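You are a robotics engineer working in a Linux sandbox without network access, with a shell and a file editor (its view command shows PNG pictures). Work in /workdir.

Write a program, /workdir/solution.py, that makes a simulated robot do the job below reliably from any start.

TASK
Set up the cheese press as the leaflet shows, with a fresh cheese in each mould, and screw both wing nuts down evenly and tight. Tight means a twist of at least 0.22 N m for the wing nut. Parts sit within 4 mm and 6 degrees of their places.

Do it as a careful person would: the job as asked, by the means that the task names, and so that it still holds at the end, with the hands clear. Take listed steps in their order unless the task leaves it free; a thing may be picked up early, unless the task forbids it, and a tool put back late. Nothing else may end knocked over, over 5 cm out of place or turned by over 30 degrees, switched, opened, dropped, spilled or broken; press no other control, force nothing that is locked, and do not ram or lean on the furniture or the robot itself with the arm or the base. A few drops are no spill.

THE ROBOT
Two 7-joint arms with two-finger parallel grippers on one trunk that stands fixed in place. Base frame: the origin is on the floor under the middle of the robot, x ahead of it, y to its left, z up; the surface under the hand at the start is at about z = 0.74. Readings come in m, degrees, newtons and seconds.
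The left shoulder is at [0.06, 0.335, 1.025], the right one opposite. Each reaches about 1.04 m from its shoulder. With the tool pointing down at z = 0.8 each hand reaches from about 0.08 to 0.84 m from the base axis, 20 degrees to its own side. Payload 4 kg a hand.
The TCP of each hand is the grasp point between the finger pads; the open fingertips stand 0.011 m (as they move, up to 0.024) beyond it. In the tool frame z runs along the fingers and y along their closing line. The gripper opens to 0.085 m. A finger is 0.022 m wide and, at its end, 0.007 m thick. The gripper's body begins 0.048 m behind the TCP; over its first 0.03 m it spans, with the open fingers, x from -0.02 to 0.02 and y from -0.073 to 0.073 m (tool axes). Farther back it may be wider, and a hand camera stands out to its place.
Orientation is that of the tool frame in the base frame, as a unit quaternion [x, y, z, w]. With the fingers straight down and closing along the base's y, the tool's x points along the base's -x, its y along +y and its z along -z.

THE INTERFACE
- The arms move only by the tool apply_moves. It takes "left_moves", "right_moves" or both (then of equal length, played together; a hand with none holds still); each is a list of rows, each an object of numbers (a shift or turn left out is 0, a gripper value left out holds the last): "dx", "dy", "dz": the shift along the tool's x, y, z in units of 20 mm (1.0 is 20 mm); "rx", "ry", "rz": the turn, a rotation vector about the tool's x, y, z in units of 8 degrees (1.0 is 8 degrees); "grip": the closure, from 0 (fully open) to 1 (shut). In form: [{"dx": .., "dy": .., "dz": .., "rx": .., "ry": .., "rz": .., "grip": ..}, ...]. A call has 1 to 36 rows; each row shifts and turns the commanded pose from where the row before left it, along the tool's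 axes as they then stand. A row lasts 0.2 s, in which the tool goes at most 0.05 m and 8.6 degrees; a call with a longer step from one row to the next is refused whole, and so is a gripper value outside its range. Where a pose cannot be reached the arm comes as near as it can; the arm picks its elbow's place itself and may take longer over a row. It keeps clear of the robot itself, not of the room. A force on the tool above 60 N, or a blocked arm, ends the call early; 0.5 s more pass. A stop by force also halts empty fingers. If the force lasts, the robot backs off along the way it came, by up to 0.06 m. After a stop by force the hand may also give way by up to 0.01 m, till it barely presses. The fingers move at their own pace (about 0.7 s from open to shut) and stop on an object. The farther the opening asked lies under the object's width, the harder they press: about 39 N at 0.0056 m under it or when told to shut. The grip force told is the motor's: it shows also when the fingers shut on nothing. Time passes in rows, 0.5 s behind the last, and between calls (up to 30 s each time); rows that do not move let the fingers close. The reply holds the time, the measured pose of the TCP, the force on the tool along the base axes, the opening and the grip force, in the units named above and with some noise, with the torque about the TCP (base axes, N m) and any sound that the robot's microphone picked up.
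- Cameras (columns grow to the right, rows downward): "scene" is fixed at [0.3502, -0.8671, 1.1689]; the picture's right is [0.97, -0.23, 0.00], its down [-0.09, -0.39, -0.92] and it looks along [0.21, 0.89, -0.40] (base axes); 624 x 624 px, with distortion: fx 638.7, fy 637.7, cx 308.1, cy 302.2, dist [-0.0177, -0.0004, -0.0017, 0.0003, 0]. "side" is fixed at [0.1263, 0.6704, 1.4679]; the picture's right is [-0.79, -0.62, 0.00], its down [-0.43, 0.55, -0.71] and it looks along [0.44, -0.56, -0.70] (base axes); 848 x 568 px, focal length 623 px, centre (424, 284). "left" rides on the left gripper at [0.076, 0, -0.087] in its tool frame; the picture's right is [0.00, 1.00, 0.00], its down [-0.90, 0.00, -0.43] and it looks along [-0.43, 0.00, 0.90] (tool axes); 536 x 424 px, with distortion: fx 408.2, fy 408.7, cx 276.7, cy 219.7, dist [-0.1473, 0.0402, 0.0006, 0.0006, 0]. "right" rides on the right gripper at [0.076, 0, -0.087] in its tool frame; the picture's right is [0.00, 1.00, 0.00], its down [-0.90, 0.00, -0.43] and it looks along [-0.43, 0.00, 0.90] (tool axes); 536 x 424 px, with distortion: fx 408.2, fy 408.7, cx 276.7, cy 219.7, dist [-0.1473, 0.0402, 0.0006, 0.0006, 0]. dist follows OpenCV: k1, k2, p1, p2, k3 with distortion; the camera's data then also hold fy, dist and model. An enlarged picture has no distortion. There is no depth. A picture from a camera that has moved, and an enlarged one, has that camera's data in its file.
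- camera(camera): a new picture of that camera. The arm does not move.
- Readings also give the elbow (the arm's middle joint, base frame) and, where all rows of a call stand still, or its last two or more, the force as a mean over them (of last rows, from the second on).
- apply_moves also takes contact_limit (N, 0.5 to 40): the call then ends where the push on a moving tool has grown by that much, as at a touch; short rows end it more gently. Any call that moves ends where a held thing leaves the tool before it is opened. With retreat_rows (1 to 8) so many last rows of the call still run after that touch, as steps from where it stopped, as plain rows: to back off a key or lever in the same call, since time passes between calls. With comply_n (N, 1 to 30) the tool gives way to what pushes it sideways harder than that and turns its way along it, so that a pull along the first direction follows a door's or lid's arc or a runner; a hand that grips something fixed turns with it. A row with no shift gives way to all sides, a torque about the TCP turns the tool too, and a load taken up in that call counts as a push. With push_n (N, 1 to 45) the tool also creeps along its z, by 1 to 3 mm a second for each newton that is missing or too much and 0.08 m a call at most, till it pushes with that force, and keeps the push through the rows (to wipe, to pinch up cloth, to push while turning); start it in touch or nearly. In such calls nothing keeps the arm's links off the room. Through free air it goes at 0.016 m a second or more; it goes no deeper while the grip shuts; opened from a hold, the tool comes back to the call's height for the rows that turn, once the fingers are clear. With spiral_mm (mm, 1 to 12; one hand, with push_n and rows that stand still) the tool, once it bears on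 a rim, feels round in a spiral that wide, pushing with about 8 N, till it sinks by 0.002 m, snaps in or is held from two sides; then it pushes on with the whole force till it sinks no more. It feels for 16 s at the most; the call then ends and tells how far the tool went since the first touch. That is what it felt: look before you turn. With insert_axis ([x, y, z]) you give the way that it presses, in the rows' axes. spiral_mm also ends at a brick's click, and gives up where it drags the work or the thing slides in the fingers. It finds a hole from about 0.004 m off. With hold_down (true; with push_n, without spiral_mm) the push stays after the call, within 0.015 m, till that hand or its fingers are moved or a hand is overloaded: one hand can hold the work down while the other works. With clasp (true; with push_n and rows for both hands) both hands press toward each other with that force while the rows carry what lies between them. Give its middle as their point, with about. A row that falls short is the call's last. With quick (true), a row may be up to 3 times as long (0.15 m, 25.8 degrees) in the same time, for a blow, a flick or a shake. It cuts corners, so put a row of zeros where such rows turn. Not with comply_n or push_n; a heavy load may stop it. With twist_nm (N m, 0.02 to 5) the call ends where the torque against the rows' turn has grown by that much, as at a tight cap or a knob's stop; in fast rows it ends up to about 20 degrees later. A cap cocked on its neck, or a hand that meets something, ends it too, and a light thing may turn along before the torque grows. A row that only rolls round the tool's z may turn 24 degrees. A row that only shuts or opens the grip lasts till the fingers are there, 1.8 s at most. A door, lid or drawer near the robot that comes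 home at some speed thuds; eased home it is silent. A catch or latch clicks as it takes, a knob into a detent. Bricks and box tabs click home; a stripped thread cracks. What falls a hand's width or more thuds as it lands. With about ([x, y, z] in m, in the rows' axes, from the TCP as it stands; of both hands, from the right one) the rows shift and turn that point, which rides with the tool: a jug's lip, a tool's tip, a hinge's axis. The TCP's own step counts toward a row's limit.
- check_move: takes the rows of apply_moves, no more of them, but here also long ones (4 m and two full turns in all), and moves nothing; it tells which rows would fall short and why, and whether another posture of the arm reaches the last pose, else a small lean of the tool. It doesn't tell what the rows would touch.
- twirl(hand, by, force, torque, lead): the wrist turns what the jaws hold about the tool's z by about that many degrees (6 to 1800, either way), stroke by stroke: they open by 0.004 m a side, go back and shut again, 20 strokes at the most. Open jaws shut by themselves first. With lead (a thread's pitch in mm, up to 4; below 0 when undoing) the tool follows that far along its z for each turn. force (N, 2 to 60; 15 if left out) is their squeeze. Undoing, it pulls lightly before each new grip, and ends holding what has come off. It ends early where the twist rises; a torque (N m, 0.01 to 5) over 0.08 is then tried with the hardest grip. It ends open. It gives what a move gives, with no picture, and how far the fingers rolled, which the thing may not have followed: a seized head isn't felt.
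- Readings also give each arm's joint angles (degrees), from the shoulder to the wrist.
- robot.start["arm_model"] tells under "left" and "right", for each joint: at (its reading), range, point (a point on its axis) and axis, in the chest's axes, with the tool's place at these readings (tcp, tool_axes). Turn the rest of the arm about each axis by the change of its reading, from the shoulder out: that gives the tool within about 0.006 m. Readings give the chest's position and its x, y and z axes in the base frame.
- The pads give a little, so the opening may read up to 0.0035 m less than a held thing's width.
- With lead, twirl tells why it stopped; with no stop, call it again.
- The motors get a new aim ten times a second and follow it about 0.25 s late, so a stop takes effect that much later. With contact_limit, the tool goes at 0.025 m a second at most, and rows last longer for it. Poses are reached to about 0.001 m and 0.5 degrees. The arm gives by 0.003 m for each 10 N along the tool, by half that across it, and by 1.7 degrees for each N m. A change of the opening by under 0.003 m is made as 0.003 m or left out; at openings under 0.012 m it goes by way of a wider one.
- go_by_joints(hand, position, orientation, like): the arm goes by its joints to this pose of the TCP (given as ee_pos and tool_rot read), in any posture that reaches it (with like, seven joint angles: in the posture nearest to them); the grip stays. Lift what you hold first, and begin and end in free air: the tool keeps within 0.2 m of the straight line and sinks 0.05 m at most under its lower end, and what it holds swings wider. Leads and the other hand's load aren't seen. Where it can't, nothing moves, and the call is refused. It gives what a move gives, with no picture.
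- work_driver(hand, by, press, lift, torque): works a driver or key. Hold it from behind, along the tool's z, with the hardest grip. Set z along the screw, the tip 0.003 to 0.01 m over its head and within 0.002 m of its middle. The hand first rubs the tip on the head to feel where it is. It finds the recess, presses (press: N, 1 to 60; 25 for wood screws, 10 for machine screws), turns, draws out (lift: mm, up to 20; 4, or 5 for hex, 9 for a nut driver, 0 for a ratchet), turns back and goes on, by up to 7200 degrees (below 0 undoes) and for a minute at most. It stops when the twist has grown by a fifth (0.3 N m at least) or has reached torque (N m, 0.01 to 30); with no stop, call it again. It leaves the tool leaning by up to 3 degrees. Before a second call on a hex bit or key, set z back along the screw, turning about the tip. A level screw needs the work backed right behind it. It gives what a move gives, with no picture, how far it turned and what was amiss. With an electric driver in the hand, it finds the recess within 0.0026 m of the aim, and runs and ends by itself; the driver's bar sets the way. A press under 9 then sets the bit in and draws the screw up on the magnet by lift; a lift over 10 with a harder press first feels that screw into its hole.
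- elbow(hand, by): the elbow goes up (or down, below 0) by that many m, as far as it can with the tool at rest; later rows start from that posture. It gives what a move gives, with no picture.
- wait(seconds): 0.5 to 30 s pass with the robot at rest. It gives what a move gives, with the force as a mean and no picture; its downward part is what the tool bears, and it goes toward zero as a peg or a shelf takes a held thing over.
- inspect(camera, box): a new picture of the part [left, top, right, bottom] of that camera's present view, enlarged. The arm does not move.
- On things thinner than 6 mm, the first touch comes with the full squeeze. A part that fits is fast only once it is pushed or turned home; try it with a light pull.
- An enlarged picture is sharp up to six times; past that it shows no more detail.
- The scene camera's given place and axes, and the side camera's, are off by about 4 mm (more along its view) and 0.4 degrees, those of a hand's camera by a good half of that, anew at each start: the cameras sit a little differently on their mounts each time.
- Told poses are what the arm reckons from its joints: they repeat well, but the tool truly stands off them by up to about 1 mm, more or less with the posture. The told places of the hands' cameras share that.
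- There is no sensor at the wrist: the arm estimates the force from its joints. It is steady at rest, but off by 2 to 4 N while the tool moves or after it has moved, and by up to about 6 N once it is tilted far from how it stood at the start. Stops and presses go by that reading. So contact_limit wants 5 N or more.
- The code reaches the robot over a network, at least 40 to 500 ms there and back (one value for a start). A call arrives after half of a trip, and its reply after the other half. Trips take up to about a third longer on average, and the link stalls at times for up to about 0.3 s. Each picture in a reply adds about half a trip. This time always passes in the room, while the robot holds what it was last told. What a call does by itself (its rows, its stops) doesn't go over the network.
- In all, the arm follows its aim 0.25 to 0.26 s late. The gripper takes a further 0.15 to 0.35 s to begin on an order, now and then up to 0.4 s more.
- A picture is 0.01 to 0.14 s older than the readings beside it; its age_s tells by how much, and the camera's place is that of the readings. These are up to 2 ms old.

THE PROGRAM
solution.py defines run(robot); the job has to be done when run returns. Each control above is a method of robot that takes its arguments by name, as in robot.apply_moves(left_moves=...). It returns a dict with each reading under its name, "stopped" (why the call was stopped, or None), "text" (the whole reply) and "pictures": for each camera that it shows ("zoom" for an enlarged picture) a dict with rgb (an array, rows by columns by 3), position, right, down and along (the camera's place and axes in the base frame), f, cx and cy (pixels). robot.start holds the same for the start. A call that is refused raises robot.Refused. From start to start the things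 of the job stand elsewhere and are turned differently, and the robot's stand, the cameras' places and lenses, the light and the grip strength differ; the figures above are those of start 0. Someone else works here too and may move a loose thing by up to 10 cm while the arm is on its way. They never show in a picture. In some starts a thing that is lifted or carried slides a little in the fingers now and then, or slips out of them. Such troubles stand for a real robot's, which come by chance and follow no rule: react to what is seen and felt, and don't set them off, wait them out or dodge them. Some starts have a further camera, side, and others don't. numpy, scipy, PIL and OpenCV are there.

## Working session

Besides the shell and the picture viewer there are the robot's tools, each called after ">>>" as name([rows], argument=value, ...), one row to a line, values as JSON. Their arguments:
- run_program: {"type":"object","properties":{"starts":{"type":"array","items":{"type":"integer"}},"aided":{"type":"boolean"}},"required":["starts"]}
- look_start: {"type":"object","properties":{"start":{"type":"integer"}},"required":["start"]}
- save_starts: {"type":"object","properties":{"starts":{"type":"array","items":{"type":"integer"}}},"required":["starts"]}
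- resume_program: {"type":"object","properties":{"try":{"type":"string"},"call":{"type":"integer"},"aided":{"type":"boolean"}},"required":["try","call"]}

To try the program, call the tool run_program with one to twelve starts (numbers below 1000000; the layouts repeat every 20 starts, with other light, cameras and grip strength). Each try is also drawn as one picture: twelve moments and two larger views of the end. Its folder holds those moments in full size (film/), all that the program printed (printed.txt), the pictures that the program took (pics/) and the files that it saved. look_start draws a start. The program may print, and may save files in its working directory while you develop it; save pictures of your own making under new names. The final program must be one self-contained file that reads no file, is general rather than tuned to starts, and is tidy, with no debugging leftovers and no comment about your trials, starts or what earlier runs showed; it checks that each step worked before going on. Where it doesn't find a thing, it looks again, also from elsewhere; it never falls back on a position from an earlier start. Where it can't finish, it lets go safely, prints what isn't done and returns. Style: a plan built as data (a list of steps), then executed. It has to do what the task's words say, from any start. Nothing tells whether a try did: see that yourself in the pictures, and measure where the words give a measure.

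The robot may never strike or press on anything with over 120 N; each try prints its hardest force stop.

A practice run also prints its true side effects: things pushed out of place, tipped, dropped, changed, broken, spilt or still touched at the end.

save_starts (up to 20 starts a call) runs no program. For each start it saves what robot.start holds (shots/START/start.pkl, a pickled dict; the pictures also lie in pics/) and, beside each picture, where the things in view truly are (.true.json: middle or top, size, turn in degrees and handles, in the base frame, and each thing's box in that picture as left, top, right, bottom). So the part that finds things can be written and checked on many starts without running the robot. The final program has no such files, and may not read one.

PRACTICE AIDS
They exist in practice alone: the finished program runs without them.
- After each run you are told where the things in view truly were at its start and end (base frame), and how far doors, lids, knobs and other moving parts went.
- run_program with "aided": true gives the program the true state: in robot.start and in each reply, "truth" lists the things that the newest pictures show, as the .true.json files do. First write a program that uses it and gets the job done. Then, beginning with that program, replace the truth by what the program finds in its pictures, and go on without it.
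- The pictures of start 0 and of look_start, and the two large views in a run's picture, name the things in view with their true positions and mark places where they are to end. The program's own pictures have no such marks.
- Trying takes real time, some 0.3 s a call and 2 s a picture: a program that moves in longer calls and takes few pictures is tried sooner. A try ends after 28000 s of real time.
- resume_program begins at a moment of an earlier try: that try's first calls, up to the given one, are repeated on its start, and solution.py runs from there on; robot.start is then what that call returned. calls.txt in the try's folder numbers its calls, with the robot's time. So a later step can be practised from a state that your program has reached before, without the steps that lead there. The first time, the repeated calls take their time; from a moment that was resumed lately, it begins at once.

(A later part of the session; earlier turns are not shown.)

View /tmp/a.png

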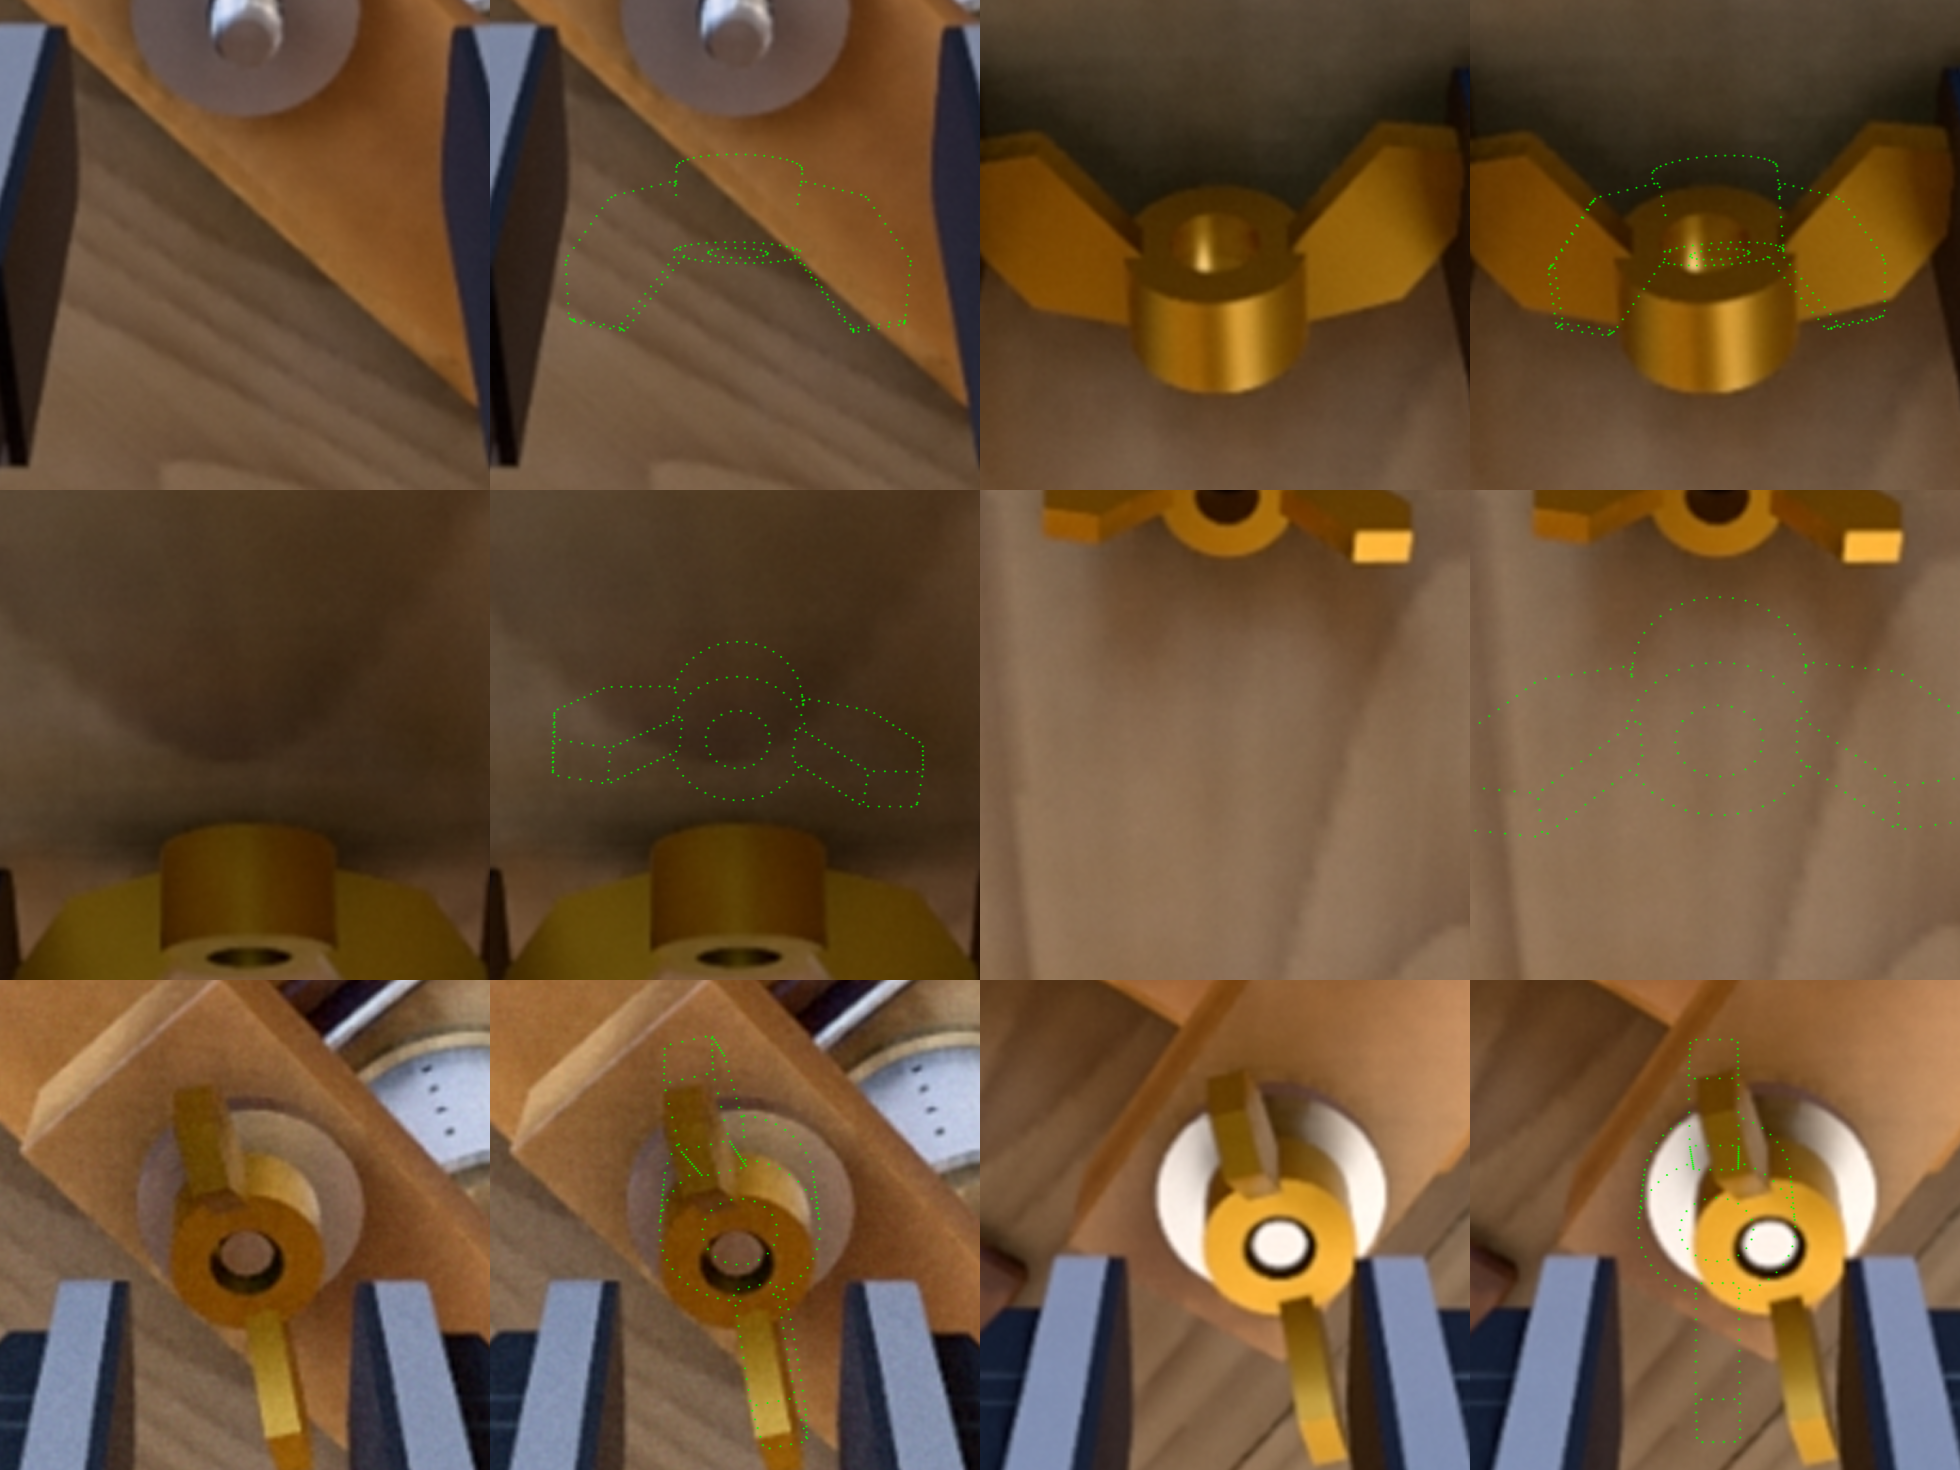

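```bash
cd /workdir && wc -l src/*.py && ls dev runs | head -100
```

```text
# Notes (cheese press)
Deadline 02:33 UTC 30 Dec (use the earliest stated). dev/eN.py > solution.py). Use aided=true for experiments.
  237 src/a_geometry.py
  179 src/b_parts.py
  290 src/c_vision.py
  216 src/d_arm.py
  175 src/e_room.py
  158 src/f_planner.py
  148 src/g_pilot.py
  321 src/h_job.py
 1724 total
dev:
build.py
c1.py
e1.py
e10.py
e11.py
e12.py
e13.py
e14.py
e15.py
e16.py
e17.py
e2.py
e3.py
e4.py
e5.py
e6.py
e7.py
e8.py
e9.py
fits.py
footer.py
g1.py
g2.py
g3.py
lib0.py
lib1.py
load.py
m1.png
m2.png
m3.png
mont.py
mounts.pkl
ortho.py
p1.py
pick.py
q1.py
sub.py
t1.py
t2.py
t3.py
t4.py
t5.py
t6.py
t7.py
t8.py
v1.py
v2.py
vis.py
x1.py
x2.py

runs:
002_start0
003_start0
004_start0
005_start0
006_start14
006_start15
006_start6
007_start0
008_start0
009_start0
010_start0
010_start1
010_start10
010_start12
010_start13
010_start16
010_start18
010_start19
010_start3
010_start4
010_start6
010_start7
011_start10
011_start16
012_start10
013_start16
014_start16
015_start16
016_start16
017_start16
018_start16
019_start16
020_start16
021_start16
022_start16
022_start7
023_start0
023_start10
023_start3
023_start7
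024_start10
025_start3
026_start0
027_start0
```

```bash
cd /workdir && cat src/a_geometry.py src/b_parts.py
```

```text
"""Sets up the cheese press: finds every part with the hand cameras, stacks the parts in the
leaflet's order and screws both wing nuts down in turns until they are tight.

Lengths are in metres and angles in degrees, except in the part models, which are in millimetres.
"""
import contextlib
import itertools
from collections import namedtuple

import cv2
import numpy as np
from scipy.spatial.transform import Rotation

MM = 0.001
TABLE = 0.74
X, Y, Z = np.eye(3)


class Trouble(Exception):
    """A step did not work out; it may be tried again."""


class GiveUp(Exception):
    """The job cannot go on."""


# ------------------------------------------------------------------------------------ geometry

def spin(axis, degrees):
    return cv2.Rodrigues(np.radians(degrees) * np.asarray(axis, float))[0]


def turn_of(matrix):
    """The rotation vector of a matrix, in degrees."""
    return np.degrees(Rotation.from_matrix(matrix).as_rotvec())


def wrap(angle, period=360.0):
    return (angle + period / 2) % period - period / 2


def bearing(vector):
    return np.degrees(np.arctan2(vector[1], vector[0]))


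def norm(vector):
    return np.linalg.norm(vector, axis=-1)


def unit(vector):
    return vector / np.maximum(norm(vector), 1e-12)[..., None]


def level(vector):
    return np.array([vector[0], vector[1], 0.0])


class Pose:
    """A frame: its origin p and its axes, the columns of R."""

    def __init__(self, p=(0, 0, 0), R=np.eye(3)):
        self.p, self.R = np.array(p, float), R

    @staticmethod
    def flat(x, y, z, yaw=0.0):
        return Pose((x, y, z), spin(Z, yaw))

    def __matmul__(self, other):
        return Pose(self(other.p), self.R @ other.R)

    def __call__(self, points):
        return points @ self.R.T + self.p

    def local(self, points):
        return (points - self.p) @ self.R

    def inverse(self):
        return Pose(-self.p @ self.R, self.R.T)

    def shifted(self, shift):
        return Pose(self.p + shift, self.R)

    def turned(self, vector, about=None):
        """Turned by a rotation vector in degrees, about its origin or another point."""
        R = spin(vector, 1.0)
        about = self.p if about is None else about
        return Pose(about + R @ (self.p - about), R @ self.R)

    @property
    def yaw(self):
        return bearing(self.R[:, 0])

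    @property
    def tilt(self):
        return np.degrees(np.arccos(np.clip(self.R[2, 2], -1, 1)))


class Prism:
    """A convex outline drawn out along z."""

    def __init__(self, outline, low, high, pose):
        sides = np.roll(outline, -1, 0) - outline
        normals = unit(np.c_[sides[:, 1], -sides[:, 0]])
        normals *= np.sign(((outline - outline.mean(0)) * normals).sum(1))[:, None]
        self.normals = np.vstack([np.c_[normals, np.zeros(len(normals))], Z, -Z])
        self.offsets = np.r_[(normals * outline).sum(1), high, -low]
        self.pose = pose

    def chord(self, points, eye):
        """The share of each line from a point to the eye that runs inside."""
        points, eye = self.pose.local(points), self.pose.local(eye)
        rate = (eye - points) @ self.normals.T
        rate[np.abs(rate) < 1e-12] = 1e-12
        cut = (self.offsets - points @ self.normals.T) / rate
        enter = np.where(rate < 0, cut, 0).max(1).clip(0)
        return (np.where(rate > 0, cut, 1).min(1) - enter).clip(0)


class Drum:
    """An upright cylinder, hollow if it has a bore."""

    def __init__(self, centre, radius, low, high, bore):
        self.centre, self.radius, self.low, self.high, self.bore = centre, radius, low, high, bore

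    def chord(self, points, eye):
        ray = eye - points
        rise = np.where(np.abs(ray[:, 2]) < 1e-12, 1e-12, ray[:, 2])
        ends = np.sort((np.array([self.low, self.high]) - points[:, 2:]) / rise[:, None], 1).clip(0, 1)
        start, run = points[:, :2] - self.centre, ray[:, :2]
        square = (run ** 2).sum(1) + 1e-16
        middle = -(start * run).sum(1) / square

        def inside(radius):
            half = np.sqrt((middle ** 2 - ((start ** 2).sum(1) - radius ** 2) / square).clip(0))
            return (np.minimum(middle + half, ends[:, 1]) - np.maximum(middle - half, ends[:, 0])).clip(0)

        return inside(self.radius) - inside(self.bore)


def rectangle(length, width, at=(0, 0)):
    return np.array([(-1, -1), (1, -1), (1, 1), (-1, 1)]) * (length / 2, width / 2) + at


class Shape:
    """A model in millimetres: edges to look for, solids that hide edges, and points to keep clear of."""

    def __init__(self, spacing):
        self.spacing = spacing
        self.edges = np.zeros((0, 7))
        self.skin, self.bounds = np.zeros((0, 3)), None
        self.walls, self.solids = [], []

    def add_edges(self, points, tangents, weight):
        if weight:
            rows = np.c_[points * MM, np.broadcast_to(tangents, points.shape), np.full(len(points), weight)]
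            self.edges = np.vstack([self.edges, rows])

    def line(self, start, end, weight=1.0, pose=Pose()):
        start, end = pose(np.array(start, float)), pose(np.array(end, float))
        count = max(1, round(norm(end - start) / self.spacing))
        self.add_edges(start + (end - start) * ((np.arange(count) + 0.5) / count)[:, None], unit(end - start), weight)
        return self

    def loop(self, outline, z, weight=1.0, pose=Pose()):
        for a, b in zip(outline, np.roll(outline, -1, 0)):
            self.line((*a, z), (*b, z), weight, pose)
        return self

    def ring(self, radius, z, weight=1.0, at=(0, 0)):
        angle = np.linspace(0, 2 * np.pi, max(16, round(2 * np.pi * radius / self.spacing)), endpoint=False)
        c, s = np.cos(angle), np.sin(angle)
        self.add_edges(np.c_[at[0] + radius * c, at[1] + radius * s, z + 0 * c], np.c_[-s, c, 0 * c], weight)
        return self

    def prism(self, outline, low, high, top=1.0, foot=0.4, pose=Pose()):
        outline = np.array(outline, float)
        self.solids.append(Prism(outline * MM, low * MM, high * MM, Pose(pose.p * MM, pose.R)))
        self.loop(outline, high, top, pose).loop(outline, low, foot, pose)
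        for corner in outline:
            self.line((*corner, low), (*corner, high), min(top, foot), pose)
        rim = np.vstack([np.linspace(a, b, int(norm(b - a) / 5) + 1, endpoint=False)
                         for a, b in zip(outline, np.roll(outline, -1, 0))])
        grid = np.mgrid[rim[:, 0].min():rim[:, 0].max():7, rim[:, 1].min():rim[:, 1].max():7].reshape(2, -1).T
        face = [q for q in grid if cv2.pointPolygonTest(outline.astype(np.float32), tuple(q), False) > 0]
        self.add_skin(rim, low, high, face, pose)
        return self

    def block(self, length, width, low, high, weight=1.0, at=(0, 0)):
        """A wooden block with its edges chamfered by 2 mm."""
        self.prism(rectangle(length, width, at), low + 2, high - 2, top=weight, foot=weight / 2)
        return self.prism(rectangle(length - 4, width - 4, at), high - 2, high, top=weight / 2, foot=0)

    def drum(self, radius, low, high, top=1.0, foot=0.4, side=0.7, bore=0.0, at=(0, 0)):
        self.solids.append(Drum(np.array(at) * MM, radius * MM, low * MM, high * MM, bore * MM))
        self.ring(radius, high, top, at).ring(radius, low, foot, at)
        if side:
            count = max(1, round((high - low) / self.spacing))
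            heights = low + (high - low) * (np.arange(count) + 0.5) / count
            self.walls.append((np.array(at) * MM, radius * MM, heights * MM, side))
        circles = []
        for r in np.arange(radius, bore, -6):
            angle = np.linspace(0, 2 * np.pi, int(r * 1.4) + 4, endpoint=False)
            circles.append(np.c_[np.cos(angle), np.sin(angle)] * r + at)
        self.add_skin(circles[0], low, high, np.vstack(circles), Pose())
        return self

    def add_skin(self, rim, low, high, face, pose):
        layers = [np.c_[rim, np.full(len(rim), z)] for z in np.linspace(low, high, int((high - low) / 12) + 2)]
        layers.append(np.c_[np.reshape(face, (-1, 2)), np.full(len(face), high)])
        self.skin = np.vstack([self.skin, pose(np.vstack(layers)) * MM])
        self.bounds = np.array([self.skin.min(0), self.skin.max(0)])

    def outline(self, eye):
        """Points, tangents and weights of the edges, with the round walls' outlines as seen from eye."""
        rows = [self.edges]
        for centre, radius, heights, weight in self.walls:
            distance = norm(eye[:2] - centre)
            if distance > 1.5 * radius:
                for sign in (-1, 1):
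                    angle = np.radians(bearing(eye[:2] - centre)) + sign * np.arccos(radius / distance)
                    x, y = centre + radius * np.array([np.cos(angle), np.sin(angle)])
                    rows.append(np.array([(x, y, z, 0, 0, 1, weight) for z in heights]))
        rows = np.vstack(rows)
        return rows[:, :3], rows[:, 3:6], rows[:, 6]

    def may_hide(self, points, eye):
        """Whether the box round the shape meets the box round the lines of sight, up to the shape's top."""
        if not len(self.skin):
            return bool(self.solids)
        low, high = self.bounds
        tops = points + (eye - points) * ((high[2] - points[:, 2:]) / (eye[2] - points[:, 2:])).clip(0, 1)
        ends = np.vstack([points, tops if eye[2] > high[2] else eye])
        return (ends.min(0) < high).all() and (ends.max(0) > low).all()

    def depth_inside(self, points, eye):
        """How far the line of sight from each point runs through this shape."""
        return sum(solid.chord(points, eye) for solid in self.solids) * norm(eye - points)


# --------------------------------------------------------------------------------------- parts

ROD, RING = 0.115, 0.046
BASE_TOP, ROD_TOP = 0.026, 0.158
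WING = [(9, 2.3), (18, 4.5), (24, 13.5), (23, 21.5), (16, 22.6), (7.5, 11.5)]
THREAD_PITCH = 0.00125


def base_shape():
    shape = Shape(5).block(290, 136, 0, 26)
    shape.spacing = 2.5
    for at in itertools.product((-55, 55), (-54, 54)):
        shape.block(28, 10, 24, 34, 0.7, at)
    for side in (-1, 1):
        shape.block(10, 36, 24, 34, 0.7, (side * 97.5, 0))
        shape.drum(7, 26, 33, top=0, foot=0, side=0, at=(side * 115, 0))
        shape.drum(4, 33, 157, top=0, foot=0, side=0.6, at=(side * 115, 0)).ring(3, 158, 1.0, (side * 115, 0))
    return shape


def pan_shape():
    shape = Shape(4).prism(rectangle(182, 94), 1, 3, top=0, foot=0.3)
    for side in (-1, 1):
        shape.prism(rectangle(182, 2, (0, side * 46)), 3, 19, top=0, foot=0)
        shape.prism(rectangle(2, 90, (side * 90, 0)), 3, 19, top=0, foot=0)
    return shape.loop(rectangle(182, 94), 19).loop(rectangle(178, 90), 19, 0.6).loop(rectangle(178, 90), 3, 0.6)


def board_shape():
    shape = Shape(3.5).prism(rectangle(173, 85), 0, 8)
    for x in (-46, 46):
        shape.drum(35, 8, 13, top=0.8, foot=0.4, side=0, bore=32, at=(x, 0))
        shape.ring(32, 13, 0.8, (x, 0)).ring(32, 8, 0.4, (x, 0))
    return shape.drum(7, 8, 35, top=0.5, foot=0.3, side=0.5).ring(6, 36, 0.5)


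def bar_shape():
    shape = Shape(4).prism(rectangle(276, 34), 0, 20)
    shape.spacing = 1.3
    return shape.ring(5.2, 20, 1.0, (-115, 0)).ring(5.2, 20, 1.0, (115, 0))


def nut_shape():
    shape = Shape(1.3).drum(9, 0, 12, top=0.7, foot=0.7, bore=4.2).ring(4.2, 12, 0.5)
    for side in (-1, 1):
        shape.prism(np.array(WING) * (side, 1), -2.5, 2.5, top=1, foot=1, pose=Pose(R=spin(X, 90)))
    return shape


def rest_shape():
    shape = Shape(2.5).block(92, 44, 0, 8)
    for x in (-25, 25):
        shape.drum(8.5, 8, 17, top=0, foot=0, side=0, at=(x, 0)).drum(3, 17, 22, top=0.6, foot=0, side=0, at=(x, 0))
    return shape


def leaflet_shape():
    shape = Shape(7).line((-210, 0, 1), (210, 0, 1))
    card = Pose(R=spin(X, 63))
    shape.prism(rectangle(420, 297, (0, 148.5)), -2, 0, top=0, foot=0, pose=card)
    for x in (-210, 210):
        shape.line((x, 0, 0), (x, 297, 0), 1.0, card)
    return shape


# How a part's frame sits over the table in the ways that it may rest.
UPRIGHT = Pose()
ON_POST = Pose((0, 0, 0.017))
NUT_LYING = Pose((0, -0.011, 0.009), spin(X, -90))
NUT_SLUMPED = Pose((0, -0.0096, 0.0139), spin(X, -121.5))

# A colour is brightness, red over green and green over blue, in logs and relative to the table.
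Colour = namedtuple("Colour", "mean spread spots")


class Kind:
    """A sort of thing: period is the turn after which it looks the same (0 if round), rests how it may lie."""

    def __init__(self, name, shape, period, colours=(), rests=(UPRIGHT,)):
        self.name, self.shape, self.period, self.colours, self.rests = name, shape, period, colours, rests


def spots_round(radius, z, at=(0, 0)):
    return [(at[0] + radius * np.cos(a), at[1] + radius * np.sin(a), z) for a in np.arange(8) * np.pi / 4]


def spots_over(xs, ys, z):
    return list(itertools.product(xs, ys, [z]))


ORANGE = (0.14, 0.135, 0.16), (0.25, 0.06, 0.11)
DARK_WOOD = (-0.45, 0.19, 0.0), (0.3, 0.1, 0.17)
BLACK = (-1.9, 0.35, 0.1), (0.6, 0.4, 0.5)
WHITE = (0.6, -0.2, -0.28), (0.45, 0.1, 0.12)
BRASS = (0.1, 0.06, 0.95), (0.6, 0.2, 0.55)
BARE_TABLE = (-0.1, 0.02, 0.02), (0.4, 0.09, 0.1)

BASE = Kind("base", base_shape(), 180, [
    Colour(*ORANGE, spots_over((-130, -80, -30, 30, 80, 130), (-55, -30, 30, 55), 26)),
    Colour(*DARK_WOOD, spots_over((-55, 55), (-54, 54), 34) + spots_over((-97.5, 97.5), (0,), 34))])
PAN = Kind("whey pan", pan_shape(), 180, [
    Colour((0.4, -0.15, -0.27), (0.6, 0.17, 0.15), spots_over((-75, -40, 0, 40, 75), (-30, 0, 30), 4))])
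BOARD = Kind("draining board", board_shape(), 180, [
    Colour((0.48, -0.02, 0.01), (0.25, 0.07, 0.09), spots_over((-78, -46, -18, 18, 46, 78), (-35, -5, 5, 35), 8))])
MOULD = Kind("mould", Shape(2.5).drum(30, 0, 50, bore=27.6).ring(27.6, 50).ring(27.6, 0, 0.4), 0, [
    Colour((0.5, -0.2, -0.28), (0.55, 0.12, 0.15), spots_round(27.5, 50))])
CHEESE = Kind("cheese", Shape(2.5).drum(25.5, 2, 42, top=0.6).drum(23, 42, 44, foot=0, side=0), 0, [
    Colour((0.7, -0.13, 0.04), (0.25, 0.08, 0.11), spots_round(17, 44) + spots_round(7, 44))])
FOLLOWER = Kind("follower", Shape(2).drum(26, 0, 12).drum(8, 12, 29, top=0.5).ring(6, 31), 0, [
    Colour((0.42, 0.0, 0.05), (0.2, 0.05, 0.08), spots_round(19, 12)), Colour(*BARE_TABLE, spots_round(36, 0))])
PUSHER = Kind("pusher block", Shape(2).drum(19, 0, 30, bore=9.5).ring(9.5, 30), 0, [
    Colour(*DARK_WOOD, spots_round(14, 30)), Colour(*BLACK, spots_round(3, 30)), Colour(*BARE_TABLE, spots_round(34, 0))])
BAR = Kind("crossbar", bar_shape(), 180, [
    Colour(*ORANGE, spots_over((-130, -90, -45, 0, 45, 90, 130), (-9, 9), 20)),
    Colour((-1.2, 0.3, 0.3), (0.8, 0.4, 0.5), spots_over((-115, 115), (0,), 20))])
WASHER = Kind("washer", Shape(1.3).drum(14, 0, 4, bore=4.5).ring(4.5, 4), 0, [
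    Colour((0.4, -0.16, -0.26), (0.65, 0.17, 0.14), spots_round(9, 4))], (ON_POST, UPRIGHT))
NUT = Kind("wing nut", nut_shape(), 180, [
    Colour(*BRASS, [(-18, 0, 15), (-14, 0, 9), (0, 0, 6), (14, 0, 9), (18, 0, 15)])], (NUT_LYING, NUT_SLUMPED, UPRIGHT))
REST = Kind("washer rest", rest_shape(), 180)
LEAFLET = Kind("leaflet", leaflet_shape(), 360, [
    Colour(*WHITE, spots_over(range(-200, 201, 25), (6,), 4)),
    Colour(*BARE_TABLE, spots_over((-225, 225), (5, 10), 4) + spots_over((-150, -50, 50, 150), (-10,), 4))])
ROD_END = Kind("rod", Shape(0.8).drum(4, -28, -1, top=0.3, foot=0, side=0.5).ring(3, 0), 0)


# ------------------------------------------------------------------------------- the hand's body

FULL_OPENING = 0.0853
PAD_HALF = 0.011
WRIST = 0.3094


def fingertip(opening):
    """How far the fingertips stand beyond the TCP."""
    return np.sqrt(0.057 ** 2 - max(opening / 2 - 0.0063, 0) ** 2) - 0.033


def hand_boxes(opening):
    """Boxes (lowest and highest corner, tool frame) that cover the hand; the first two are the pads."""
    half, tip = opening / 2, fingertip(opening)
    fingers = [((-PAD_HALF, half, tip - 0.0375), (PAD_HALF, half + 0.007, tip)),
               ((-0.008, half + 0.007, tip - 0.041), (0.008, half + 0.0135, tip - 0.007)),
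               ((-0.019, half, -0.048), (0.019, half + 0.029, tip - 0.039)),
               ((-0.019, 0.0, -0.1), (0.019, 0.063 + 0.26 * half, -0.045))]
    boxes = []
    for low, high in fingers:
        boxes += [(low, high), ((low[0], -high[1], low[2]), (high[0], -low[1], high[2]))]
    return np.array(boxes + [((-0.038, -0.038, -0.135), (0.038, 0.038, -0.078)),
                             ((-0.054, -0.018, -0.125), (-0.03, 0.018, -0.081)),
                             ((0.03, -0.016, -0.12), (0.099, 0.016, -0.082)),
                             ((-0.046, -0.046, -0.172), (0.078, 0.046, -0.133)),
                             ((-0.048, -0.048, -0.35), (0.048, 0.048, -0.17))])


BOX_MARGINS = np.array([1, 1, 1.5, 1.5, 3, 3, 5, 5, 6, 6, 7, 10, 18]) * MM


def finger_shape(opening):
    """The fingers as they block the hand camera's view."""
    shape = Shape(1)
    for low, high in hand_boxes(opening)[:8]:
        outline = rectangle(*(high - low + 0.0016)[:2], (high + low)[:2] / 2)
        shape.solids.append(Prism(outline, low[2], high[2] + 0.0008, Pose()))
    return shape


def pad_strips(opening):
    """The light strips on the pads' sides that face the camera."""
    shape, half, tip = Shape(1.2), opening / MM / 2, fingertip(opening) / MM
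    for side in (-1, 1):
        inner, outer = side * (half + 1.4), side * (half + 6.5)
        outline = (inner, 3.2), (outer, 3.2), (outer, 37.2), (inner, 37.2)
        corners = [(11.2, y, tip - back) for y, back in outline]
        for a, b, weight in zip(corners, np.roll(corners, -1, 0), (4, 1, 4, 1)):
            shape.line(a, b, weight)
    return shape
```

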